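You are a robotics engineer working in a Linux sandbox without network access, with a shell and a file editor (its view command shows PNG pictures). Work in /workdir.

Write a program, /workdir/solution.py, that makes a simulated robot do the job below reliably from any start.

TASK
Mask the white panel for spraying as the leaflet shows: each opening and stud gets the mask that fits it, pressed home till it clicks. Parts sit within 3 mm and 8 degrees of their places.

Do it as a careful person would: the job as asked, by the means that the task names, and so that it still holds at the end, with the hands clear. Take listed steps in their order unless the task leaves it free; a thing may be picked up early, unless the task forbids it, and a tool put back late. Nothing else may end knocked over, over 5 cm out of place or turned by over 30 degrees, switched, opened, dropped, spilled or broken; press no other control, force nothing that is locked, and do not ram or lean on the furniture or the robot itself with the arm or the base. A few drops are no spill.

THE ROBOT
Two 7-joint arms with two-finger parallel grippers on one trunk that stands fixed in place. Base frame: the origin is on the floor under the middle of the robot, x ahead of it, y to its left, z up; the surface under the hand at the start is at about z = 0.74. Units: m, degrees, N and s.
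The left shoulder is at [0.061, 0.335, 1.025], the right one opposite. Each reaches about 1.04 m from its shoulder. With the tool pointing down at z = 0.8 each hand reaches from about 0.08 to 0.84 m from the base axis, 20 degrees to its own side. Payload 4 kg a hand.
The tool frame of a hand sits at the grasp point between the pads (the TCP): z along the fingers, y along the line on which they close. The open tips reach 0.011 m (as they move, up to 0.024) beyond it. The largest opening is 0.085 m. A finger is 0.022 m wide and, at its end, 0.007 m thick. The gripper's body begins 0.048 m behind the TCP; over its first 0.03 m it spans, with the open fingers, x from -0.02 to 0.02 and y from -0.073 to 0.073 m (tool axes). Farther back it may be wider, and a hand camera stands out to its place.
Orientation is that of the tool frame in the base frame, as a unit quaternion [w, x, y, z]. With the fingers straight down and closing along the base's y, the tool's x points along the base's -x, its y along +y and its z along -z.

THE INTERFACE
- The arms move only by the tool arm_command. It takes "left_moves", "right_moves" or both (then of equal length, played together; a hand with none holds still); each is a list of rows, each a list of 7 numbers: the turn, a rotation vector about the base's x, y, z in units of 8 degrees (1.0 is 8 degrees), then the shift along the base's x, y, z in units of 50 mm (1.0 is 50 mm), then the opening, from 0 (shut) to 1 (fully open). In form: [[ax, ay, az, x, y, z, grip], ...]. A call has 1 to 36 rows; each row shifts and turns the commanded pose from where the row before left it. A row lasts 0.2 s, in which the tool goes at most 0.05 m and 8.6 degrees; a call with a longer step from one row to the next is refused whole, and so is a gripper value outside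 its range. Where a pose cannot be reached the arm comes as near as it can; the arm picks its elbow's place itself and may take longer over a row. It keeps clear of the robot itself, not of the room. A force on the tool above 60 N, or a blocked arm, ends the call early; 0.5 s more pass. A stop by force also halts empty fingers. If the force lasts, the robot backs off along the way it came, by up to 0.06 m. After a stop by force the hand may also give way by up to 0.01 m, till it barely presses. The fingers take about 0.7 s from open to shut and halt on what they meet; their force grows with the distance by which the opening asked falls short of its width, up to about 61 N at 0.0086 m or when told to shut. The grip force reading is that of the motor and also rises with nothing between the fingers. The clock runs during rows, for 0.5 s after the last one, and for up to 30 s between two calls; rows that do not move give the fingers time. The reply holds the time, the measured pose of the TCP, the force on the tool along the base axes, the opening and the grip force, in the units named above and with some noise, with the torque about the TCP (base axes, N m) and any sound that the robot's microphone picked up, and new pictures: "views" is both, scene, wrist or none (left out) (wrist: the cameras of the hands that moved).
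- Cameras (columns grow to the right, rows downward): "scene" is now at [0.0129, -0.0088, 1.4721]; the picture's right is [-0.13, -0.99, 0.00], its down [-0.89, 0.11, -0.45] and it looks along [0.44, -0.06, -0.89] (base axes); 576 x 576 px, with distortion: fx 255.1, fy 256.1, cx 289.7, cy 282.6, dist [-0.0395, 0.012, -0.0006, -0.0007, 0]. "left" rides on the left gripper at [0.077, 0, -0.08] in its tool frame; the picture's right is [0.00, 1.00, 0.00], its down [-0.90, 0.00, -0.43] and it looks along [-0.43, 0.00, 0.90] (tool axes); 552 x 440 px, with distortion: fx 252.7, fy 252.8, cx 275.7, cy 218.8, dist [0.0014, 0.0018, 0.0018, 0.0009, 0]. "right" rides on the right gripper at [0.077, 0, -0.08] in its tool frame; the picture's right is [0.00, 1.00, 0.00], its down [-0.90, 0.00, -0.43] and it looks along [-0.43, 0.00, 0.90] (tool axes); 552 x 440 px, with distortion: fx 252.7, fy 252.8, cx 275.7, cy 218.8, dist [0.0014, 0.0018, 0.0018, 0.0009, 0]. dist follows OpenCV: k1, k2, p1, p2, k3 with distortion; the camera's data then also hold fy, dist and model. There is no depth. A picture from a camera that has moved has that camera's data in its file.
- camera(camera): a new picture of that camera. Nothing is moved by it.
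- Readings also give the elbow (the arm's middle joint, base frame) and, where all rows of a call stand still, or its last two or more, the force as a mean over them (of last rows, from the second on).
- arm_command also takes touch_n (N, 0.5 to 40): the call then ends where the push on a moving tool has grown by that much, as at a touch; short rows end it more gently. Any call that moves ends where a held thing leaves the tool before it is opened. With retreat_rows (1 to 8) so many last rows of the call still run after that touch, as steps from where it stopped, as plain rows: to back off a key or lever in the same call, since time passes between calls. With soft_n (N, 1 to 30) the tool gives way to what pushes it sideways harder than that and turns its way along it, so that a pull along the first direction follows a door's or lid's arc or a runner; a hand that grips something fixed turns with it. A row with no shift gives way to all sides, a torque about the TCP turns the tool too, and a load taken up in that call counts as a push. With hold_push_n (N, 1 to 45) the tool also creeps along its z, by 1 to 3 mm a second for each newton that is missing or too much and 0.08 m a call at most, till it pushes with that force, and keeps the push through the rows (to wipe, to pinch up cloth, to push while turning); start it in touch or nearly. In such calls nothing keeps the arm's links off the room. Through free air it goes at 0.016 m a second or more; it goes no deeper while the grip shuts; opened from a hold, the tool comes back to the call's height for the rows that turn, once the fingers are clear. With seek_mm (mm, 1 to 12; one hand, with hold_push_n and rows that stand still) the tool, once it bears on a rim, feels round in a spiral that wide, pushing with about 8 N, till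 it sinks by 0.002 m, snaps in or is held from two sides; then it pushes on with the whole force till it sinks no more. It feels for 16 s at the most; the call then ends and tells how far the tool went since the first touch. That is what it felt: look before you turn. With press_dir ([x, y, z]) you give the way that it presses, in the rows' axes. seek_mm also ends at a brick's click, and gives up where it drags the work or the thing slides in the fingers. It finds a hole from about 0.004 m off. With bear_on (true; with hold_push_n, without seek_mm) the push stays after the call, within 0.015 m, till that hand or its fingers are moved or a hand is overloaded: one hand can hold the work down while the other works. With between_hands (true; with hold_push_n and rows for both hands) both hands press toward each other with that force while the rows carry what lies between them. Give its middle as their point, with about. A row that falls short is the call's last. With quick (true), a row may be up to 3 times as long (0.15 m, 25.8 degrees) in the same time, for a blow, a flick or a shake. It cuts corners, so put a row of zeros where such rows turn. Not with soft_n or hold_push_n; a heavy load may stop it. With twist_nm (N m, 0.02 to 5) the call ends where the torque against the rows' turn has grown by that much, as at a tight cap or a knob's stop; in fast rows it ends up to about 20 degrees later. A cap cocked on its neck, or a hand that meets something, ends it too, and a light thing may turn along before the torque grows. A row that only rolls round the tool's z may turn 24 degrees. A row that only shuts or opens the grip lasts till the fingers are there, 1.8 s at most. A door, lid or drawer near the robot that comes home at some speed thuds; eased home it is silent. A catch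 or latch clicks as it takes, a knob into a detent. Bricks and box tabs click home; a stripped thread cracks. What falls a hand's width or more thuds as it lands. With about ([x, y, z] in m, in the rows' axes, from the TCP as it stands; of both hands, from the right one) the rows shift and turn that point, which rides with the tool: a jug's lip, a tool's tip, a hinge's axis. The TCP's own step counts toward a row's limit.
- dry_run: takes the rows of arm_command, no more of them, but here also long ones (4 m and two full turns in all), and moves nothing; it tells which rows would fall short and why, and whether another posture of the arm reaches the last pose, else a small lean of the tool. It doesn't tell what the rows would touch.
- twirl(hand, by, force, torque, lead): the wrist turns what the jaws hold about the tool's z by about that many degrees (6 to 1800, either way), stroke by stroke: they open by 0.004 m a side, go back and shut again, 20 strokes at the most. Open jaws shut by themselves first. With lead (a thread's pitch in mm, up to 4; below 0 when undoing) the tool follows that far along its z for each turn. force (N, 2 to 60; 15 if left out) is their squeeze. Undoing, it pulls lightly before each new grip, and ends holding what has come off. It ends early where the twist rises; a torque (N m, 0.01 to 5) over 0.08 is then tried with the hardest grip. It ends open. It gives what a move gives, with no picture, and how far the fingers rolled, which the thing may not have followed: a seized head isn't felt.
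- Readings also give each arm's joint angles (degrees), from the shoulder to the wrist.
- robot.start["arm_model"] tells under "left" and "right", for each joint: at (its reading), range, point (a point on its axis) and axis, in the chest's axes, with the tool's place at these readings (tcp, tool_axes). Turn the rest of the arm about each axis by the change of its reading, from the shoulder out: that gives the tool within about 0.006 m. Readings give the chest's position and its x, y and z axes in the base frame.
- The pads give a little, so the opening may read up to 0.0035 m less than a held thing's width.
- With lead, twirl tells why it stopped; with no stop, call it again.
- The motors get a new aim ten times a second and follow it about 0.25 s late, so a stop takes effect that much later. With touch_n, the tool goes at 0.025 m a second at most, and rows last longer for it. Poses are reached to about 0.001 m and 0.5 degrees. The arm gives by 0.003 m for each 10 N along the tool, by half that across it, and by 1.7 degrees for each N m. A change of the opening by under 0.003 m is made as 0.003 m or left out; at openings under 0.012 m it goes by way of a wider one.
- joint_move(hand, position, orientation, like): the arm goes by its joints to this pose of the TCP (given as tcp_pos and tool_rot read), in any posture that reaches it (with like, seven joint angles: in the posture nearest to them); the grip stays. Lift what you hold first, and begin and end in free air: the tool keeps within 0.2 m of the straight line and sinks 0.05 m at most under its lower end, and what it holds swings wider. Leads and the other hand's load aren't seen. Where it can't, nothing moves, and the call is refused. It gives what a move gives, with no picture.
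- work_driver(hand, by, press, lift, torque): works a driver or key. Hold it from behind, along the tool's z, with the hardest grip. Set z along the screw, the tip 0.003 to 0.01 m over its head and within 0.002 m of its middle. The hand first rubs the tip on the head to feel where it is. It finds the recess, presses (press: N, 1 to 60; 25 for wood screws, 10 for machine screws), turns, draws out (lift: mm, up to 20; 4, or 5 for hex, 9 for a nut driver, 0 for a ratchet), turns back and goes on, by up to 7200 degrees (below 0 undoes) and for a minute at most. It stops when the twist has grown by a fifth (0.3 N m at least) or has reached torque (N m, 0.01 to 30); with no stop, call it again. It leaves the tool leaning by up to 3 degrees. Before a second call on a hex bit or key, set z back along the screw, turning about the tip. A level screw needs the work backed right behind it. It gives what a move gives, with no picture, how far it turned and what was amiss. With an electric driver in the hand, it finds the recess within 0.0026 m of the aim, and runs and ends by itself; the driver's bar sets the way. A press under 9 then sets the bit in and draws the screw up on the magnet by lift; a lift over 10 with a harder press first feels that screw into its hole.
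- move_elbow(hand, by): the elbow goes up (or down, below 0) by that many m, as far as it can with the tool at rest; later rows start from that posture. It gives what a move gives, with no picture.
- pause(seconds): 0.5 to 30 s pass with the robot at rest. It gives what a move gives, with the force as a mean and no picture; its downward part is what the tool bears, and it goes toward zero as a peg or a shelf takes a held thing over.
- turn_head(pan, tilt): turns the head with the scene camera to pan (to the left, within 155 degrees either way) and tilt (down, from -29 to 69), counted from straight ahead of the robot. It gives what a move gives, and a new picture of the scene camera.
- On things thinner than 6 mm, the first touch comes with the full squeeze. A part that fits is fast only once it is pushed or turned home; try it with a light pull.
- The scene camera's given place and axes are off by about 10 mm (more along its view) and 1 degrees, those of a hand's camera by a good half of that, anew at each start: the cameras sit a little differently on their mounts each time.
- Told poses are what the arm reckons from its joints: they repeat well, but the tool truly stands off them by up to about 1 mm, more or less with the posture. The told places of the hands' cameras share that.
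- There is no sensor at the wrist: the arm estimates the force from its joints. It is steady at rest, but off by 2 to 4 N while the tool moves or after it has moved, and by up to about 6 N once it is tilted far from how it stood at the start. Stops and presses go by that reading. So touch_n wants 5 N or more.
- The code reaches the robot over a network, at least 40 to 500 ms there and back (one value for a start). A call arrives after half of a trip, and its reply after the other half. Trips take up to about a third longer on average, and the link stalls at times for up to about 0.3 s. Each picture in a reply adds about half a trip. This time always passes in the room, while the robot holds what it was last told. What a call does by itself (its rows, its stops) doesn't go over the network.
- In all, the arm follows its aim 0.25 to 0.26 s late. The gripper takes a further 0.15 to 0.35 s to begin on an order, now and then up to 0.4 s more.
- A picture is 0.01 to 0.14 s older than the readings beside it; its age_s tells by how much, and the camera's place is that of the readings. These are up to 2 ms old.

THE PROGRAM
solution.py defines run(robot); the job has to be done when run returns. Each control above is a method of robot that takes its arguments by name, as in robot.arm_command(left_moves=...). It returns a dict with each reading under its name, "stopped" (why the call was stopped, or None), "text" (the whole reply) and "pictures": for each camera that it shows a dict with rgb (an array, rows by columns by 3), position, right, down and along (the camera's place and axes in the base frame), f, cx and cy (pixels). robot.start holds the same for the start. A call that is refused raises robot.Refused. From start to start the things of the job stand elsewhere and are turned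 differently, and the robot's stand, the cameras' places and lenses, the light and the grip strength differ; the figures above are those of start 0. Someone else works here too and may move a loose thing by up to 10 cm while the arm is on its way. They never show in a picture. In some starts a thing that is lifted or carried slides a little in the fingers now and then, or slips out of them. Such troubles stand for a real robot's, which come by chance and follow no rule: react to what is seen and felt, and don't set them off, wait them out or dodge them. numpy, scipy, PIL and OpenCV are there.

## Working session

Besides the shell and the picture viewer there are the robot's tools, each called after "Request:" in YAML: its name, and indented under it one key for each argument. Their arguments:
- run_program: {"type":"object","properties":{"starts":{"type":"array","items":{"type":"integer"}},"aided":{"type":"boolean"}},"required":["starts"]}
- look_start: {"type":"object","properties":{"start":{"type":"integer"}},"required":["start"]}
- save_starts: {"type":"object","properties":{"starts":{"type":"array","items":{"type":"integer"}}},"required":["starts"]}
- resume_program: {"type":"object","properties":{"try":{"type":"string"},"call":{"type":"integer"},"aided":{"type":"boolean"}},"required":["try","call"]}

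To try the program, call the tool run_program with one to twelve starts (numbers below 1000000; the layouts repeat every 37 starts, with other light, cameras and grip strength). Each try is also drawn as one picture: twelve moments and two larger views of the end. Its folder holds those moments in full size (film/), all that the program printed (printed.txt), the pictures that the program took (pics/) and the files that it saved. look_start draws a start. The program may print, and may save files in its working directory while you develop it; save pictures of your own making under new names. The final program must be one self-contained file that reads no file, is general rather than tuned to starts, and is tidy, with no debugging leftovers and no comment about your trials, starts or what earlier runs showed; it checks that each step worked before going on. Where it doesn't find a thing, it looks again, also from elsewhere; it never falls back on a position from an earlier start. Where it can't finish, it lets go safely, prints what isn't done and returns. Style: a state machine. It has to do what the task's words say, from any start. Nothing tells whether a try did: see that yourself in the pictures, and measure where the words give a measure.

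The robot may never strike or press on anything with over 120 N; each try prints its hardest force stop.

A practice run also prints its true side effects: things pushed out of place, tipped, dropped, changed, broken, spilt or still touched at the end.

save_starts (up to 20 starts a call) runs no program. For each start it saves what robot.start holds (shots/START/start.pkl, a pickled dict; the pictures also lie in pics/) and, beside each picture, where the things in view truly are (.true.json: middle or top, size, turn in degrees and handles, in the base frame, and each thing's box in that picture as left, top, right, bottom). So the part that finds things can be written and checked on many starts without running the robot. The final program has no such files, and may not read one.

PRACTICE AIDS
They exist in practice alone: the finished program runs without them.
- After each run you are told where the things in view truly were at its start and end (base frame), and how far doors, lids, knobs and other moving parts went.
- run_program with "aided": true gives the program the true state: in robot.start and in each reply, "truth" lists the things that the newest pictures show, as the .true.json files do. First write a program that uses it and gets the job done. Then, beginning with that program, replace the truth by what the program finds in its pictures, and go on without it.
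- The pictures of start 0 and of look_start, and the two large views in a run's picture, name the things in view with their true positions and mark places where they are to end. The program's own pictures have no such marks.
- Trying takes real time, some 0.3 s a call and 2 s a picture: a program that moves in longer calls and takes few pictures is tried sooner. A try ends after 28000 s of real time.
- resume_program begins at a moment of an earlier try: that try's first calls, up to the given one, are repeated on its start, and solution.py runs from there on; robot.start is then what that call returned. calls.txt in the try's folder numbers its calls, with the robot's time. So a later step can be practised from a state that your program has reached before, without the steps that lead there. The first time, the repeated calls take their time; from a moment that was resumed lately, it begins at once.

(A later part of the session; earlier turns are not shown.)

```bash
cd /workdir; ls; wc -l src/*; cat dev/build.sh; cat src/j_job*
```

```text
dev
pics
runs
shots
solution.py
src
start0
   133 src/a_geometry.py
   180 src/b_arms.py
    96 src/c_camera.py
   185 src/d_panel.py
    99 src/e_masks.py
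   253 src/f_fit.py
   224 src/g_bench.py
   229 src/h_rig.py
   337 src/i_plan.py
   394 src/j_job.py
  2130 total
#!/bin/bash
cd /workdir
if [ "$1" = final ]; then cat src/*.py > solution.py; else cat src/*.py dev/trace.py $1 > solution.py; fi
python3 -c "compile(open('solution.py').read(),'s','exec'); exec(open('solution.py').read())" && wc -l solution.py


# ---------------------------------------------------------------- the job

# Looks at the bench: the target (x, y) and the eye (x, y, z) from the panel's foot, and the hand's yaw.
# They are given for the left hand and mirrored for the right one.
OVERVIEW = ((-0.05, 0.17), (-0.21, 0.17, 0.39), 5)
OVER_PANEL = ((0.024, -0.013), (-0.07, 0.04, 0.21), 45)
ROUND_TRIP = (((-0.1, 0.17), (-0.14, 0.2, 0.31), 10), ((0.14, 0.27), (0, 0.27, 0.36), 20),
              ((0.02, 0.18), (0.03, 0.28, 0.31), 90), ((-0.04, 0.15), (0.03, 0.2, 0.31), 160), OVER_PANEL)
CLOSER_LOOKS = (((-0.1, 0.38), (-0.15, 0.33, 0.26), 30), ((0.17, 0.37), (0.07, 0.36, 0.28), 60),
                ((0.09, 0.07), (0.08, 0.17, 0.25), 90), ((0.09, 0.03), (0.04, 0.06, 0.25), 30),
                ((-0.13, 0.05), (-0.17, 0.09, 0.22), 20))
PATIENCE = 20


class State(Enum):
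    LOCATE = auto()
    SURVEY = auto()
    CHOOSE = auto()
    PICK = auto()
    DISPATCH = auto()
    HAND_OVER = auto()
    SEAT = auto()
    PRESS = auto()
    SET_DOWN = auto()
    RECOVER = auto()
    INSPECT = auto()
    GIVE_UP = auto()
    FINISH = auto()
    DONE = auto()


class Job:
    """The state machine. Each state is a method that returns the next state."""

    def __init__(self, robot):
        self.bench = Bench()
        self.rig = Rig(robot, self.bench)
        self.troubles = (Setback, robot.Refused, np.linalg.LinAlgError)
        self.planner = self.chosen = self.unpressed = None
        self.only_to_move = self.calibrated = False
        self.failures, self.watched_from = [], []
        self.detours = self.tries_in_hand = self.vain_presses = 0

    def run(self):
        state = State.LOCATE
        while state is not State.DONE:
            try:
                state = getattr(self, state.name.lower())()
            except self.troubles as trouble:
                print('%s: %s' % (state.name.lower().replace('_', ' '), trouble))
                self.detours += 1
                state = {State.GIVE_UP: State.FINISH, State.FINISH: State.DONE}.get(state, State.RECOVER)
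            if self.detours > PATIENCE and state not in (State.FINISH, State.DONE):
                state = State.GIVE_UP
        for kind in KINDS:
            if self.bench.free_places(kind):
                print('not done: %d x %s' % (len(self.bench.free_places(kind)), kind.name))

    @property
    def carrier(self):
        return next((hand for hand in self.rig.hands if hand.load is not None), None)

    @property
    def next_kind(self):
        return next((kind for kind in KINDS if self.bench.free_places(kind)), None)

    # -- looking

    def tour(self, stations):
        """Views from the stations by both hands; over the panel they take turns."""
        rig, bench, views = self.rig, self.bench, []
        for (tx, ty), (x, y, z), yaw in stations:
            for lookers in [rig.hands] if y > 0.15 else [[hand] for hand in rig.hands]:
                goals = {hand: hand.park for hand in rig.hands}
                for hand in lookers:
                    hand.grip = FULL_OPENING
                    eye = bench.point(x, y * hand.side, z) + 0.02 * min(self.detours, 1) * turn(Z, 137 * self.detours) @ X
                    goals[hand] = survey_pose(bench, hand, bench.point(tx, ty * hand.side), eye, yaw)
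                rig.travel(goals)
                views += [rig.look(hand) for hand in lookers]
        return views

    def take_stock(self, views):
        """Finds the loose masks in the views; if any are missing, it takes closer looks round the bench."""
        bench = self.bench
        for stations in ((), CLOSER_LOOKS):
            views = views + self.tour(stations)
            for view in views:
                bench.register(view)
                view.doubt = 0.8 * MM
            bench.set_up(bench.panel, bench.find_leaflet(views))
            self.strike_off(views)
            bench.find_masks(views)
            if len(bench.loose) == sum(len(bench.free_places(kind)) for kind in KINDS):
                break

    def locate(self):
        """Finds the panel, calibrates the cameras on it, and takes stock of the masks."""
        rig, bench = self.rig, self.bench
        x, y = ((0.6, 0.17), (0.7, 0.3), (0.5, 0.3))[self.detours % 3]
        for hand in rig.hands:
            hand.grip = FULL_OPENING
        rig.travel({hand: sighting_pose(np.array([x, y * hand.side, TABLE_Z]), (-0.42, 0, 1), 0.42,
                                        turn(Z, 5 * hand.side) @ -X) for hand in rig.hands})
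        views = [rig.look(hand) for hand in rig.hands]
        score, panel = max(map(spot_panel, views), key=lambda found: found[0])
        if score < 0.55:
            raise Setback('the panel is not in sight')
        bench.set_up(panel)
        views += self.tour(ROUND_TRIP)
        panel, useful = calibrate(views, panel, rig.hands)
        if any(sum(view.hand is hand for view in useful) < 2 for hand in rig.hands):
            raise Setback('too few pictures show the panel')
        balance(useful, panel)
        bench.set_up(panel)
        self.calibrated = True
        self.take_stock(views)
        return State.CHOOSE

    def survey(self):
        self.take_stock(self.tour((OVERVIEW,) + ROUND_TRIP))
        return State.CHOOSE

    def measure_load(self, hand, views, sideways):
        """Finds how the mask sits between the fingers; returns its pose as the views show it, and the sightings.

        It may have slid or swung on the pads, but along the closing line it is good to sideways.
        """
        load, kind = hand.load, as_held(hand.load.kind, hand.opening)
        guess = Mask(kind, hand.pose @ load.pose)
        sightings = self.bench.sightings(views, kind, guess.middle, kind.radius + 12 * MM)
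        pivot = pose(p=Z * (tip_depth(hand.opening) - 6 * MM))
        best, enough = Mask(kind, guess.pose, 0), len(sightings) >= (2 if self.tries_in_hand < 3 else 1)
        for pitch, slide, doubt in ((0, 0, 2), (0, 0, 8), (0, 6, 8), (20, 0, 8), (-20, 0, 8), (40, 3, 8), (-40, 3, 8)):
            if enough and best.score < (0.9 if (pitch, slide) == (0, 0) else 0.78):
                start = hand.pose @ pivot @ pose(turn(Y, pitch), Z * slide * MM) @ inverse(pivot) @ load.pose
                weights = spread(hand.pose[:3, :3], (5 * MM, sideways, 5 * MM), (1, doubt, 1))
                fit = align(kind, start, sightings, None, weights)
                if fit.score > best.score + 0.015 + angle(fit.axis, guess.axis) / 500:
                    best = fit
        if best.score < 0.6:
            raise Setback("the %s doesn't show between the fingers" % kind.name)
        load.pose = kind.squared(inverse(hand.pose) @ best.pose, Y)
        return Mask(kind, hand.pose @ load.pose, best.score), sightings

    def in_place(self, views, mask):
        """Whether the views show a mask where it is thought to sit."""
        sightings = self.bench.sightings(views, mask.kind, mask.middle, mask.kind.radius + 8 * MM, mask)
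        if not sightings:
            return False
        seen = align(mask.kind, mask.pose, sightings, None, spread(np.eye(3), (MM, MM, 4 * MM), 2))
        return seen.score > 0.5 and gap(seen.pose, mask.pose)[0] < 2.5 * MM

    def strike_off(self, views):
        """Forgets, and returns, the seated masks that the views don't show at their places."""
        amiss = [key for key, mask in self.bench.seated.items() if not self.in_place(views, mask)]
        return [self.bench.seated.pop(key) for key in amiss]

    # -- getting a mask

    def choose(self):
        """Decides which mask comes next and how to take it up."""
        kind, bench = self.next_kind, self.bench
        if kind is None:
            return State.INSPECT
        masks = [mask for mask in bench.loose if mask.kind is kind]
        if not masks:
            raise Setback('no %s in sight' % kind.name)
        for mask, index in itertools.product(masks, bench.free_places(kind)):
            offset = mask.pose[:3, 3] - bench.place(kind, index)[:3, 3]
            if norm(offset[:2]) < 3 * MM and offset[2] < 9 * MM and angle(mask.axis, Z) < 12 and self.vain_presses < 2:
                self.unpressed = (mask, index)
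                return State.PRESS
        neighbours = [other for other in bench.loose if any(0 < norm(other.middle - mask.middle) < 0.06 for mask in masks)]
        self.planner = Planner(self.rig, kind)
        for candidates, self.only_to_move in ((masks, False), (masks, True), (neighbours, True)):
            self.chosen = self.planner.pick(candidates, self.failures, self.only_to_move)
            if self.chosen:
                return State.PICK
        raise Setback('no room for the fingers round the %s' % kind.name)

    def pick(self):
        """Checks from close by that the mask lies where it did, takes it and lifts it."""
        rig, bench = self.rig, self.bench
        _, hand, mask, grip, tool, opening = self.chosen
        kind, idle = mask.kind, rig.other(hand)
        self.failures.append(self.chosen)
        hand.grip = opening
        rig.travel({hand: backed(tool, STANDOFF), idle: idle.park})
        view = rig.look(hand)
        bench.register(view)
        view.doubt = 0.2 * MM
        sightings = bench.sightings([view], kind, mask.middle, kind.radius + 12 * MM, mask)
        tilt = 0.1 if mask.flat else 3
        seen = align(kind, mask.pose, sightings, bench.floor, spread(np.eye(3), 4 * MM, (tilt, tilt, 15))) if sightings else None
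        if seen is None or seen.score < 0.7:
            raise Setback('the %s is not where it was' % kind.name)
        choices = (seen.pose @ inverse(mask.pose) @ tool, shifted(tool, seen.middle - mask.middle))
        shift, degrees = norm(seen.middle - mask.middle), gap(seen.pose, mask.pose)[1]
        mask.pose = seen.pose
        mask.hollow += hollowness(mask, sightings) if kind is CAP else 0
        (tightness, opening), tool = min(((self.planner.opening_for(mask, grip, T), T) for T in choices[:1 + (degrees < 4)]),
                                         key=lambda option: option[0][0])
        wrong_end = mask.hollow < 0
        if wrong_end:
            mask.turn_over()
        if wrong_end and not self.only_to_move or shift > 6 * MM or np.isinf(tightness + hand.strain(tool)):
            self.failures.pop()
            self.detours += 1
            return State.CHOOSE
        as_told = view.told @ hand.mount_error @ inverse(view.camera)
        hand.grip = opening
        rig.feel_in(hand, as_told @ tool)
        rig.set_grip(hand, carrying_grip(kind))
        if not hand.grips_something() or hand.opening > grip.passage + 3 * MM:
            rig.set_grip(hand, opening)
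            raise Setback('the fingers missed the %s' % kind.name)
        bench.loose.remove(mask)
        mask.pose = kind.squared(inverse(hand.pose) @ as_told @ mask.pose, Y)
        hand.load, self.watched_from, self.tries_in_hand, self.vain_presses = mask, [], 0, 0
        if not rig.glide(hand, shifted(hand.pose, 25 * MM * Z), 8 * MM) or not hand.grips_something():
            raise Setback('the %s slipped as it was lifted' % kind.name)
        self.failures.pop()
        return State.DISPATCH

    def dispatch(self):
        """Sends the held mask to its place, to the other hand, or to a better spot on the table."""
        hand = self.carrier
        self.tries_in_hand += 1
        if not self.only_to_move and self.tries_in_hand <= 4:
            if self.planner.seating(hand, hand.load.pose):
                return State.SEAT
            if self.planner.meeting(hand, hand.load.pose, hand.opening):
                return State.HAND_OVER
        return State.SET_DOWN

    def hand_over(self):
        """The other hand takes the mask by its handle."""
        rig, giver = self.rig, self.carrier
        taker, mask, kind = rig.other(giver), giver.load, giver.load.kind
        meeting = self.planner.meeting(giver, mask.pose, giver.opening)
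        taker.grip = meeting.grip.passage + RELEASE
        rig.travel({giver: meeting.place @ inverse(mask.pose), taker: backed(meeting.place @ meeting.tool, STANDOFF)})
        views = [rig.look(giver), rig.look(taker)]
        views[0].doubt = 0.3 * MM
        seen, sightings = self.measure_load(giver, views, 0.1 * MM)
        views[0].doubt, views[1].doubt = 1.5 * MM, 0.2 * MM
        goal = align(seen.kind, seen.pose, sightings, None, spread(np.eye(3), 2 * MM, 0.1), (2, 1, 0.5)).pose @ meeting.tool
        shift, degrees = gap(backed(goal, STANDOFF), taker.pose)
        if (shift > 0.025 or degrees > 15 or np.isinf(taker.strain(goal))
                or not self.planner.fit_together(mask.pose @ meeting.tool, giver.opening, meeting.grip, 1.2 * MM)):
            return State.DISPATCH
        rig.feel_in(taker, goal)
        rig.set_grip(taker, carrying_grip(kind))
        if not taker.grips_something() or abs(taker.opening + MM - meeting.grip.width) > (5 if kind is CAP else 3.5) * MM:
            rig.let_go(taker, -STANDOFF * taker.pose[:3, 2])
            raise Setback('the second hand missed the %s' % kind.name)
        mask.pose = inverse(taker.pose) @ goal @ inverse(meeting.tool)
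        mask.pose = kind.squared(mask.pose, Y)
        taker.load, self.tries_in_hand = mask, 0
        rig.let_go(giver, -STANDOFF * giver.pose[:3, 2])
        if not taker.grips_something():
            raise Setback('the %s slipped between the hands' % kind.name)
        return State.DISPATCH

    def set_down(self):
        """Lays the held mask on a bare spot, from where it can be taken up in a better way."""
        rig, hand = self.rig, self.carrier
        mask, idle = hand.load, rig.other(hand)
        self.detours += 1
        tool = resting_place(self.bench, hand)
        if tool is None:
            raise Setback('no bare spot for the %s' % mask.kind.name)
        rig.travel({hand: shifted(tool, 20 * MM * Z), idle: idle.park})
        rig.glide(hand, tool, 4 * MM, touch_n=6)
        held = hand.pose @ mask.pose
        R = mask.kind.laid_flat(held[:3, :3])
        lying = pose(R, carry(held, mask.kind.middle) - R @ mask.kind.middle)
        rig.let_go(hand, 40 * MM * Z)
        mask.pose, mask.flat = shifted(lying, -Z * resting(mask.kind, lying, self.bench.floor)[0]), True
        self.bench.loose.append(mask)
        return State.CHOOSE

    # -- putting it in

    def seat(self):
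        """Lines the mask up over its place by both cameras and presses it home."""
        rig, bench, hand = self.rig, self.bench, self.carrier
        watcher, mask, kind = rig.other(hand), hand.load, hand.load.kind
        _, index, place = self.planner.seating(hand, mask.pose)
        hover = shifted(place, Z * (HOVER - kind.foot))
        hand.grip, watcher.grip = carrying_grip(kind), FULL_OPENING
        tool = hover @ inverse(mask.pose)
        watching = self.planner.watching_pose(hand, tool, hover[:3, 3], self.watched_from)
        if watching is None:
            raise Setback('no place from which to watch')
        rig.travel({hand: tool, watcher: watching})
        views = [rig.look(hand), rig.look(watcher)]
        self.watched_from.append(views[1].eye)
        for view in views:
            view.doubt = (0.3 if bench.register(view, [Mask(kind, hover)]) > 25 else 1.2) * MM
        seen, _ = self.measure_load(hand, views, MM)
        if norm(seen.pose[:3, 3] - hover[:3, 3]) > 6 * MM or angle(seen.axis, Z) > 8:
            self.watched_from.pop()
            return State.DISPATCH
        home = place @ inverse(mask.pose)
        depth = STUD.top if kind is CAP else -kind.foot
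        rig.settle(hand, shifted(home, Z * (depth + 18 * MM)))
        rig.settle(hand, shifted(home, Z * (depth + 2.5 * MM)))
        clicked, entered = rig.press_down(hand, home, depth - 3.5 * MM, dab=kind is CAP)
        if not hand.grips_something():
            raise Setback('the %s slipped at its place' % kind.name)
        if not entered:
            rig.glide(hand, shifted(hand.pose, 20 * MM * Z), 8 * MM)
            if kind is CAP:
                mask.hollow = min(mask.hollow, 1.5) - 1
                if mask.hollow < 0:
                    mask.turn_over()
            raise Setback("the %s didn't go in" % kind.name)
        rig.let_go(hand, 45 * MM * Z)
        mask.pose = shifted(place, Z * MM * (not clicked))
        view = rig.look(watcher)
        view.local, view.doubt = views[1].local, 0.3 * MM
        if not self.in_place([view], mask):
            raise Setback("the %s doesn't show at its place" % kind.name)
        if clicked:
            bench.seated[kind, index] = mask
            self.failures, self.detours, self.vain_presses = [], 0, 0
        else:
            bench.loose.append(mask)
        return State.CHOOSE

    def press(self):
        """Presses a mask that stands in its place home with the shut fingers."""
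        rig, bench = self.rig, self.bench
        mask, index = self.unpressed
        hand, home = pressing_pose(rig, mask, index)
        idle = rig.other(hand)
        hand.grip = 0
        rig.travel({hand: shifted(home, 30 * MM * Z), idle: idle.park})
        rig.settle(hand, shifted(home, 12 * MM * Z))
        clicked, _ = rig.press_down(hand, home, np.inf)
        rig.glide(hand, shifted(hand.pose, 30 * MM * Z))
        self.vain_presses = 0 if clicked else self.vain_presses + 1
        if not clicked:
            raise Setback("the %s doesn't click home" % mask.kind.name)
        bench.loose.remove(mask)
        mask.pose = bench.place(mask.kind, index)
        bench.seated[mask.kind, index] = mask
        return State.CHOOSE

    # -- mishaps and the end

    def recover(self):
        """Gets the hands clear, then goes on with what is still held, or looks again."""
        rig = self.rig
        rig.play({hand: [] for hand in rig.hands})
        for hand in rig.hands:
            if not hand.grips_something():
                hand.load = None
        rig.travel({hand: shifted(hand.pose, Z * max(0, -self.bench.headroom(carry(hand.pose, hand.skin()))))
                    for hand in rig.hands})
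        return State.DISPATCH if self.carrier else State.SURVEY if self.calibrated else State.LOCATE

    def inspect(self):
        """Looks the panel over; a mask that isn't at its place is dealt with again."""
        views = self.tour([OVER_PANEL])
        for view in views:
            self.bench.register(view)
            view.doubt = 0.5 * MM
        amiss = self.strike_off(views)
        if amiss:
            raise Setback('not at its place: ' + ', '.join(mask.kind.name for mask in amiss))
        return State.FINISH

    def give_up(self):
        if self.carrier:
            self.set_down()
        return State.FINISH

    def finish(self):
        if self.carrier:
            hand = self.carrier
            self.rig.glide(hand, pose(hand.pose[:3, :3], self.bench.point(-0.15, 0.1 * hand.side, 0.15)))
            self.rig.glide(hand, shifted(hand.pose, -0.15 * Z), 5 * MM, touch_n=6)
            self.rig.let_go(hand, 0.1 * Z)
        self.rig.travel({hand: hand.park for hand in self.rig.hands})
        return State.DONE


def run(robot):
    Job(robot).run()
```

```bash
cd /workdir; cat src/a_* src/b_* src/h_*
```

```text
import itertools
from collections import namedtuple
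from enum import Enum, auto
from functools import lru_cache

import cv2
import numpy as np
from scipy.ndimage import binary_fill_holes, gaussian_filter1d, map_coordinates
from scipy.spatial import ConvexHull
from scipy.spatial.transform import Rotation

MM = 1e-3
X, Y, Z = np.eye(3)
TABLE_Z = 0.74


# ---------------------------------------------------------------- rigid motions

def norm(v):
    return float(np.linalg.norm(v))


def unit(v):
    return np.asarray(v, float) / norm(v)


def spin(rotvec):
    return cv2.Rodrigues(np.asarray(rotvec, float))[0]


def turn(axis, degrees):
    return spin(unit(axis) * np.radians(degrees))


def rotvec(R):
    return Rotation.from_matrix(R).as_rotvec()


def angle(a, b):
    return float(np.degrees(np.arccos(np.clip(unit(a) @ unit(b), -1, 1))))


def swing(a, b):
    """The shortest rotation that takes direction a to direction b."""
    axis = np.cross(a, b)
    if norm(axis) < 1e-9:
        axis = np.cross(a, X if abs(unit(a)[0]) < 0.9 else Y)
    return turn(axis, angle(a, b))


def axes(z, x):
    """The orientation with this z axis and an x axis as near to x as can be."""
    z = unit(z)
    x = unit(x - z * (x @ z))
    return np.column_stack([x, np.cross(z, x), z])


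def pose(R=np.eye(3), p=(0, 0, 0)):
    T = np.eye(4)
    T[:3, :3], T[:3, 3] = R, p
    return T


def inverse(T):
    return pose(T[:3, :3].T, -T[:3, :3].T @ T[:3, 3])


def carry(T, points):
    return np.asarray(points, float) @ T[:3, :3].T + T[:3, 3]


def shifted(T, offset):
    return pose(T[:3, :3], T[:3, 3] + offset)


def backed(T, distance):
    """A tool pose drawn back along its own z."""
    return shifted(T, -distance * T[:3, 2])


def nudge(step):
    """A small motion from three shifts and a rotation vector."""
    return pose(spin(step[3:6]), step[:3])


def small_step(T):
    return np.concatenate([T[:3, 3], rotvec(T[:3, :3])])


def flat_pose(x, y, z, yaw):
    return pose(spin(Z * yaw), (x, y, z))


def gap(A, B):
    """Distance (m) and angle (degrees) between two poses."""
    return norm(A[:3, 3] - B[:3, 3]), float(np.degrees(norm(rotvec(A[:3, :3] @ B[:3, :3].T))))


def grown(mask, pixels):
    """A mask widened by so many pixels, or narrowed if they are negative."""
    disc = cv2.getStructuringElement(cv2.MORPH_ELLIPSE, (2 * abs(pixels) + 1,) * 2)
    return (cv2.dilate if pixels > 0 else cv2.erode)(mask.astype(np.uint8), disc) > 0


def first_hit(origin, rays, boxes):
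    """How far each ray from the origin runs before it meets one of the boxes."""
    t = (boxes[:, :, None] - origin) / np.where(abs(rays) < 1e-9, 1e-9, rays)
    enter, leave = t.min(1).max(-1), t.max(1).min(-1)
    return np.where((enter <= leave) & (enter > 0), enter, np.inf).min(0, initial=np.inf)


def gauss_newton(residual, x, rounds, step=2e-5):
    """Minimises the squares of residual(x); a step that doesn't help is halved."""
    r = residual(x)
    for _ in range(rounds):
        J = np.column_stack([(residual(x + step * e) - r) / step for e in np.eye(len(x))])
        dx = -np.linalg.solve(J.T @ J + 1e-3 * np.eye(len(x)), J.T @ r)
        for _ in range(4):
            trial = residual(x + dx)
            if trial @ trial < r @ r:
                break
            dx = dx / 2
        else:
            break
        x, r = x + dx, trial
        if norm(dx) < 5e-5:
            break
    return x


def soften(r, scale):
    """Residuals whose squares grow only slowly beyond scale."""
    return np.sign(r) * scale * np.sqrt(np.log1p((r / scale) ** 2))


# ---------------------------------------------------------------- grippers and arms

FULL_OPENING = 0.085
CAMERA_SEAT = np.array([0.077, 0, -0.08])
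FINGERS_DOWN = np.diag([-1.0, 1.0, -1.0])
UPPER_ARM, FOREARM, WRIST_TO_TCP = 0.4207, 0.3144, 0.3095
LONGEST_REACH, SWIVEL = 0.722, np.radians(20)
JOINT_LIMITS = np.array([175, 126, 175, 145, 175, 117, 175.0])
PAD_HALF_WIDTH, PAD_LENGTH = 11 * MM, 37.5 * MM


def tip_depth(opening):
    """How far the finger tips reach beyond the TCP; they swing on a parallel linkage."""
    swung = 0.037 - (FULL_OPENING - opening) / 2
    return np.sqrt(0.0575 ** 2 - swung ** 2) - 0.033


def hand_boxes(opening):
    """The hand as boxes (low corner, high corner) in the tool frame, from the pads backwards."""
    y, tip = opening / 2 / MM, tip_depth(opening) / MM
    finger = [(-11, y, tip - 37.5, 11, y + 7, tip),
              (-8, y + 7, tip - 36, 8, y + 13.5, tip - 6),
              (-16, y, tip - 46, 16, y + 16, tip - 32),
              (-18, y, tip - 62, 18, max(y + 34, 48), tip - 42)]
    boxes = []
    for x0, y0, z0, x1, y1, z1 in finger:
        boxes += [(x0, y0, z0, x1, y1, z1), (x0, -y1, z0, x1, -y0, z1)]
    span = min(73, 65 + y / 4)
    boxes += [(-20, -span, -80, 20, span, -45), (-22, -44, -102, 22, 44, -80),
              (62, -21, -118, 101, 21, -82), (-56, -20, -128, -28, 20, -83),
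              (-38, -38, -240, 38, 38, -100), (-48, -48, -350, 48, 48, -240)]
    return np.array(boxes).reshape(-1, 2, 3) * MM


def box_skin(box, spacing):
    """Points on the faces of a box."""
    ticks = [np.linspace(lo, hi, int(np.ceil((hi - lo) / spacing)) + 1) for lo, hi in box.T]
    grid = np.stack(np.meshgrid(*ticks, indexing='ij'), -1).reshape(-1, 3)
    return grid[((grid == box[0]) | (grid == box[1])).any(1)]


@lru_cache(None)
def skins(opening_mm):
    spacings = [3.7, 3.7, 5.4, 5.4] + [12] * 2 + [18] * 6 + [30] * 2
    points = [box_skin(box, s * MM) for box, s in zip(hand_boxes(opening_mm * MM), spacings)]
    return np.vstack(points[:4]), np.vstack(points[4:])


def hand_skin(opening):
    """Points on the fingers, and points on the rest of the hand, in the tool frame."""
    return skins(round(min(opening, FULL_OPENING) / MM))


def finger_corners(opening):
    """The corners of the pads' and their brackets' ends, in the tool frame."""
    y, tip = opening / 2, tip_depth(min(opening, FULL_OPENING))
    ends = ((11 * MM, y, tip), (11 * MM, y + 7 * MM, tip), (8 * MM, y + 13.5 * MM, tip - 6 * MM), (0, y + 4 * MM, tip))
    return [(a * x, b * y, z) for x, y, z in ends for a in (1, -1) for b in (1, -1)]


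def box_distance(points, boxes):
    """The least distance from any of the points to any of the boxes."""
    outside = np.maximum(np.maximum(boxes[:, 0] - points[:, None], points[:, None] - boxes[:, 1]), 0)
    return float(np.sqrt((outside ** 2).sum(-1).min()))


def lean_and_yaw(R):
    """Splits a tool orientation into its lean (a rotation vector) and its turn about the vertical."""
    lean = swing(-Z, R[:, 2])
    camera_side = -(lean.T @ R)[:, 0]
    return rotvec(lean), float(np.arctan2(camera_side[1], camera_side[0]))


def blend(A, B, winding=0):
    """Tool poses from A (left out) to B in steps that one row can take."""
    (lean0, yaw0), (lean1, yaw1) = lean_and_yaw(A[:3, :3]), lean_and_yaw(B[:3, :3])
    yaw = (yaw1 - yaw0 + np.pi) % (2 * np.pi) - np.pi + 2 * np.pi * winding
    count = max(1, int(np.ceil(max(gap(A, B)[0] / 0.045, np.hypot(yaw, norm(lean1 - lean0)) / np.radians(8)))))
    return [pose(spin(lean0 + u * (lean1 - lean0)) @ spin(Z * (yaw0 + u * yaw)) @ FINGERS_DOWN,
                 A[:3, 3] + u * (B[:3, 3] - A[:3, 3])) for u in np.arange(1, count + 1) / count]


def line(A, B, stride):
    """Tool poses from A (left out) straight to B, at most stride m and one row's turn apart."""
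    distance, degrees = gap(A, B)
    count = max(1, int(np.ceil(max(distance / stride, degrees / 8.4))))
    w = rotvec(B[:3, :3] @ A[:3, :3].T)
    return [pose(spin(u * w) @ A[:3, :3], A[:3, 3] + u * (B[:3, 3] - A[:3, 3]))
            for u in np.arange(1, count + 1) / count]


class Hand:
    """One arm: its readings, what it was told, what it holds, and its kinematics."""

    def __init__(self, name, reply):
        self.name = name
        self.side = 1 if name == 'left' else -1
        self.shoulder = np.array([0.06, 0.33 * self.side, 1.0247])
        self.mount_error, self.white = np.eye(4), np.full(3, 210.0)
        self.load, self.stuck = None, False
        self.read(reply)
        self.grip = min(self.opening, FULL_OPENING)
        self.park = pose(turn(Z, 50 * self.side) @ FINGERS_DOWN, (0.40, 0.40 * self.side, 0.96))

    def read(self, reply):
        w, x, y, z = reply[self.name + '_tool_rot']
        self.pose = pose(Rotation.from_quat([x, y, z, w]).as_matrix(), reply[self.name + '_tcp_pos'])
        self.opening = reply[self.name + '_opening']
        self.squeeze = reply[self.name + '_grasp_force']
        self.force = np.array(reply[self.name + '_contact_force'])
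        self.joints = np.array(reply[self.name + '_joint angles'])
        self.elbow = np.array(reply[self.name + '_elbow'])

    def stretch(self, T):
        """From the shoulder to the wrist, with the tool at T."""
        return T[:3, 3] - WRIST_TO_TCP * T[:3, 2] - self.shoulder

    def pulled_in(self, T):
        stretch = self.stretch(T)
        if norm(stretch) <= LONGEST_REACH:
            return T
        level = stretch * (1, 1, 0)
        return shifted(T, level * (np.sqrt(LONGEST_REACH ** 2 - stretch[2] ** 2) / norm(level) - 1))

    def links(self, T):
        """The upper arm and the forearm with the tool at T and the elbow a little out from its highest place."""
        stretch = self.stretch(T)
        length = np.clip(norm(stretch), 0.15, UPPER_ARM + FOREARM - 1e-4)
        along = unit(stretch)
        up = unit(Z - along[2] * along)
        out = self.side * np.array([-along[1], along[0], 0]) / np.hypot(*along[:2])
        foot = (UPPER_ARM ** 2 - FOREARM ** 2 + length ** 2) / (2 * length)
        upper = foot * along + np.sqrt(UPPER_ARM ** 2 - foot ** 2) * (np.cos(SWIVEL) * up + np.sin(SWIVEL) * out)
        return upper, length * along - upper

    def posture(self, T):
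        """The usual joint angles with the tool at T."""
        frame, angles = np.eye(3), []
        for link in (*self.links(T), T[:3, 2]):
            x, y, z = frame.T @ link
            roll, bend = np.arctan2(y, x), np.arctan2(np.hypot(x, y), z)
            frame = frame @ spin(Z * roll) @ spin(Y * bend)
            angles += [roll * self.side, bend]
        x, y, _ = frame.T @ -T[:3, 0]
        angles[0] *= -1
        return np.degrees(angles + [np.arctan2(y, x) * self.side])

    def bending(self, goal):
        """The track on which only the three wrist joints move, to these angles."""
        def wrist(angles):
            return pose(turn(Z, angles[0] * self.side) @ turn(Y, angles[1]) @ turn(Z, angles[2] * self.side + 180))

        start = self.joints[4:]
        forearm = backed(self.pose, WRIST_TO_TCP) @ inverse(wrist(start))
        return [backed(forearm @ wrist(angles), -WRIST_TO_TCP) for angles in np.linspace(start, goal, 21)[1:]]

    def leeway(self, T):
        """The degrees that each joint has left at T, and those that keep the wrist from flipping over."""
        joints = self.posture(T)
        flip = joints[5] * (1 if abs(joints[4]) < 90 else abs(np.sin(np.radians(joints[4]))))
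        return np.append(JOINT_LIMITS - abs(joints), flip)

    def strain(self, T):
        """0 for an easy pose, more near the arm's limits, infinite beyond them."""
        spare = LONGEST_REACH - norm(self.stretch(T))
        room = self.leeway(T) if spare >= 0 else np.zeros(8)
        if room.min() < 4 or room[6:].min() < 13:
            return np.inf
        return (np.maximum(0, 1 - room / 30) ** 2).sum() + max(0, 1 - spare / 0.03)

    def skin(self):
        """Points on the hand and on what it holds, in the tool frame."""
        fingers, body = hand_skin(max(self.grip, self.opening))
        held = [] if self.load is None else [carry(self.load.pose, self.load.kind.outline[::3])]
        return np.vstack([fingers[::5], body] + held)

    def grips_something(self):
        return self.opening > 4 * MM and self.squeeze > 1.5


# ---------------------------------------------------------------- commanding the arms

RELEASE = 8 * MM
FEELING_PUSH, PUSHES, DABS = 8, (22, 34, 45), 8


class Setback(Exception):
    """A step didn't work; the job goes on by recovering from it."""


class Rig:
    """Both arms behind the robot's interface: plays tracks of poses and finds safe routes."""

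    def __init__(self, robot, bench):
        self.robot, self.bench = robot, bench
        self.hands = (Hand('left', robot.start), Hand('right', robot.start))
        self.clicked, self.stopped = False, None

    def other(self, hand):
        return self.hands[hand is self.hands[0]]

    def look(self, hand):
        return View(self.robot.camera(camera=hand.name)['pictures'][hand.name], hand, self.hands)

    def play(self, tracks, **options):
        """Moves hands along their tracks and lets them come to rest."""
        rows = {hand: self.rows(hand, track) for hand, track in tracks.items()}
        length = max(map(len, rows.values())) + 2
        for first in range(0, length, 36):
            moves = {hand.name + '_moves': [(own[i] if i < len(own) else [0.0] * 6) + [hand.grip / FULL_OPENING]
                                            for i in range(first, min(first + 36, length))]
                     for hand, own in rows.items()}
            self.read(self.robot.arm_command(**moves, **options))
            if self.stopped or any(hand.stuck for hand in self.hands):
                return

    def read(self, reply):
        for hand in self.hands:
            hand.read(reply)
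            hand.stuck = hand.name + ' hand out of reach' in reply['text']
        sounds = ' '.join(text for text in reply['text'].splitlines() if text.startswith('heard'))
        self.clicked |= 'snap' in sounds or 'click' in sounds
        self.stopped = reply['stopped']

    @staticmethod
    def rows(hand, track):
        steps = [hand.pose]
        for T in track:
            steps += line(steps[-1], T, 0.049)
        return [(np.degrees(rotvec(B[:3, :3] @ A[:3, :3].T)) / 8).tolist() + ((B - A)[:3, 3] / 0.05).tolist()
                for A, B in zip(steps, steps[1:])]

    def set_grip(self, hand, opening):
        hand.grip = float(min(opening, FULL_OPENING))
        self.play({hand: []})

    def glide(self, hand, goal, stride=0.02, **options):
        """Goes straight to the goal; False if the move was stopped."""
        self.play({hand: line(hand.pose, goal, stride)}, **options)
        return not self.stopped

    def settle(self, hand, goal):
        """Goes straight to the goal and takes out what the arm falls short by."""
        for _ in range(3):
            if not self.glide(hand, goal):
                raise Setback(self.stopped)
            distance, degrees = gap(hand.pose, goal)
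            if distance < 0.35 * MM and degrees < 0.5:
                break

    def feel_in(self, hand, goal):
        """Slides the open fingers round something; backs out again if they meet anything on the way."""
        self.settle(hand, backed(goal, 35 * MM))
        if not self.glide(hand, goal, 5 * MM, touch_n=7):
            if gap(hand.pose, goal)[0] > 2.5 * MM:
                self.glide(hand, backed(hand.pose, 40 * MM))
                raise Setback('the fingers met something on their way in')
            self.glide(hand, backed(hand.pose, 4 * MM))

    def let_go(self, hand, way_out):
        self.set_grip(hand, hand.opening + RELEASE + MM)
        hand.load = None
        self.glide(hand, shifted(hand.pose, way_out))

    def push(self, hand, force, way=-Z, **options):
        self.play({hand: [hand.pose] * 7}, hold_push_n=force, press_dir=way.tolist(), **options)

    def dab_round(self, hand, home, rim):
        """Tries the likeliest spots round a tool pose, away from those that missed, till the tool sinks below rim."""
        def bell(centre, width):
            return np.exp(-((spots - centre)[:, :2] ** 2).sum(1) / (2 * width ** 2))

        spots = level_grid(*[np.linspace(-3, 3, 25) * MM] * 2, 0).reshape(-1, 3)
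        odds, aim = bell(0, 1.5 * MM), 0
        for _ in range(DABS):
            miss = (hand.pose - home)[:3, 3]
            if miss[2] <= rim or self.clicked:
                return
            odds *= (1 - 0.8 * bell(miss, 0.8 * MM)) * (1 - 0.5 * bell(aim, 0.6 * MM))
            aim = spots[odds.argmax()]
            self.glide(hand, shifted(hand.pose, 3 * MM * Z))
            self.settle(hand, shifted(home, aim + Z * (rim + 6 * MM)))
            self.push(hand, FEELING_PUSH)

    def press_down(self, hand, home, rim, dab=False):
        """Presses towards a tool pose, ever harder until a click, then eases off.

        While the tool is more than rim above that pose, it only feels round for the way in: by sliding, or by dabs.
        Returns whether it clicked, and whether it found the way in.
        """
        def entered():
            offset = (hand.pose - home)[:3, 3]
            return offset[2] <= rim and norm(offset[:2]) < 6 * MM

        def under_way():
            return not self.clicked and entered() and hand.pose[2, 3] > home[2, 3] - 6 * MM

        # An arm that bears down gives way outwards, so it is sent a little inwards.
        way = unit(0.2 * unit((hand.shoulder - home[:3, 3]) * (1, 1, 0)) - Z)
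        self.clicked = False
        self.push(hand, FEELING_PUSH)
        if dab:
            self.dab_round(hand, home, rim)
        elif not self.clicked and not entered():
            self.push(hand, FEELING_PUSH, seek_mm=4)
        if under_way() and hand.grip > 0:
            self.set_grip(hand, 0)
        for force in PUSHES:
            if under_way():
                self.push(hand, force, way)
        if under_way():
            self.glide(hand, shifted(hand.pose, 2.5 * MM * way))
        outcome = self.clicked, self.clicked or entered()
        self.push(hand, 3, way)
        return outcome

    @staticmethod
    def apart(hand, A, other, B):
        """The room between two hands with their tools at A and B."""
        if other.load is not None:
            hand, A, other, B = other, B, hand, A
        return box_distance(carry(inverse(B) @ A, hand.skin()), hand_boxes(max(other.grip, other.opening)))

    def routes(self, hand, goal):
        """Tracks to the goal, the most direct first; near the bench they only go straight up and down."""
        skin = hand.skin()
        start, end = (shifted(T, Z * max(0, -self.bench.headroom(carry(T, skin)))) for T in (hand.pose, goal))
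        rise = line(hand.pose, start, 0.025) if start[2, 3] > hand.pose[2, 3] else []
        descent = line(end, goal, 0.025) if end[2, 3] > goal[2, 3] else []
        lifts = (0, 0.025, 0.05, 0.09, 0.15, 0.22)
        for aside, lifts in ((0, (None,) + lifts), (0.14 * hand.side * Y, lifts), (-0.12 * X, lifts), (0, lifts[4:])):
            for lift in lifts:
                height = max(start[2, 3], end[2, 3]) + (lift or 0)
                a, b = (T if lift is None else shifted(T, Z * (height - T[2, 3])) for T in (start, end))
                track = self.track_through(hand, [start, a, shifted(a, aside), shifted(b, aside), b, end])
                halves = [(A + B) / 2 for A, B in zip([start] + track, track)]
                if track and all(self.bench.headroom(carry(T, skin)) > -3 * MM for T in track + halves):
                    yield rise + track + descent
                    break

    @staticmethod
    def track_through(hand, stops):
        """A track through six stops that turns the way round which the wrist can follow; empty if there is none."""
        for winding in (0, 1, -1):
            track = [hand.pulled_in(T) for i, (A, B) in enumerate(zip(stops, stops[1:]))
                     if i == 2 or not np.allclose(A, B) for T in blend(A, B, winding * (i == 2))]
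            rolls = np.array([hand.joints] + [hand.posture(T) for T in track])[:, [4, 6]].sum(1)
            if abs(rolls[0] + ((np.diff(rolls) + 180) % 360 - 180).sum() - rolls[-1]) < 90:
                least = np.minimum(hand.leeway(stops[0]) - 2, (0,) * 7 + (9,))
                return track if all((hand.leeway(T) > least).all() for T in track) else []
        return []

    def clear_together(self, tracks):
        """Whether the hands keep apart when these tracks are played at once."""
        a, b = self.hands
        tracks = [[hand.pose] + tracks.get(hand, []) for hand in self.hands]
        least = min(0.035, *(0.8 * self.apart(a, tracks[0][i], b, tracks[1][i]) for i in (0, -1)))
        for i in range(max(map(len, tracks))):
            A, B = (track[min(i, len(track) - 1)] for track in tracks)
            if self.apart(a, A, b, B) <= least:
                return False
        return True

    def timed(self, goals):
        """Tracks to the goals, played at once or one after the other, on which the hands keep apart."""
        for count in (1, 4):
            choices = [list(itertools.islice(self.routes(hand, goal), count)) for hand, goal in goals.items()]
            for choice in itertools.product(*choices):
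                tracks = dict(zip(goals, choice))
                timings = [{**tracks, second: [second.pose] * int(share * len(tracks[first])) + tracks[second]}
                           for share in (0.5, 1) for first, second in itertools.permutations(tracks, 2)]
                for timing in filter(self.clear_together, [tracks] + timings):
                    return timing
        return None

    def travel(self, goals):
        """Takes hands to their goals; if there is no direct way, then by way of their parks."""
        for detour in [{}] + [{hand: hand.park} for hand in sorted(goals, key=lambda hand: hand.load is not None)]:
            for hand in goals:
                self.straighten(hand)
            aside = detour and self.timed(detour)
            if aside:
                self.play(aside)
            tracks = None if aside and self.stopped else self.timed(goals)
            if tracks:
                self.play(tracks)
            if (aside or tracks) and self.stopped:
                raise Setback(self.stopped)
            misses = np.array([gap(hand.pose, goal) for hand, goal in goals.items()])
            if tracks and (misses < (0.012, 6)).all():
                return
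        raise Setback('no clear way for the arms')

    def lift_elbow(self, hand):
        if hand.shoulder[2] + hand.links(hand.pose)[0][2] - hand.elbow[2] > 0.04:
            self.read(self.robot.move_elbow(hand=hand.name, by=0.4))

    def straighten(self, hand):
        """Gives an arm its usual posture back if its elbow has sagged, its wrist has flipped or a joint is at its end."""
        self.lift_elbow(hand)
        if hand.joints[5] < 0 or (abs(hand.joints) > JOINT_LIMITS - 1).any():
            self.glide(hand, shifted(hand.pose, (-0.05, 0, max(0.02, 0.96 - hand.pose[2, 3]))), 0.04)
            self.glide(hand, shifted(hand.pose, (0.24, 0.09 * hand.side, 0.27) - hand.stretch(hand.pose)), 0.04)
            self.lift_elbow(hand)
            roll, _, twist = hand.joints[4:]
            self.play({hand: hand.bending((roll, 35, twist))})
            self.play({hand: hand.bending((0, 50, np.clip(roll + twist, -120, 120)))})
```

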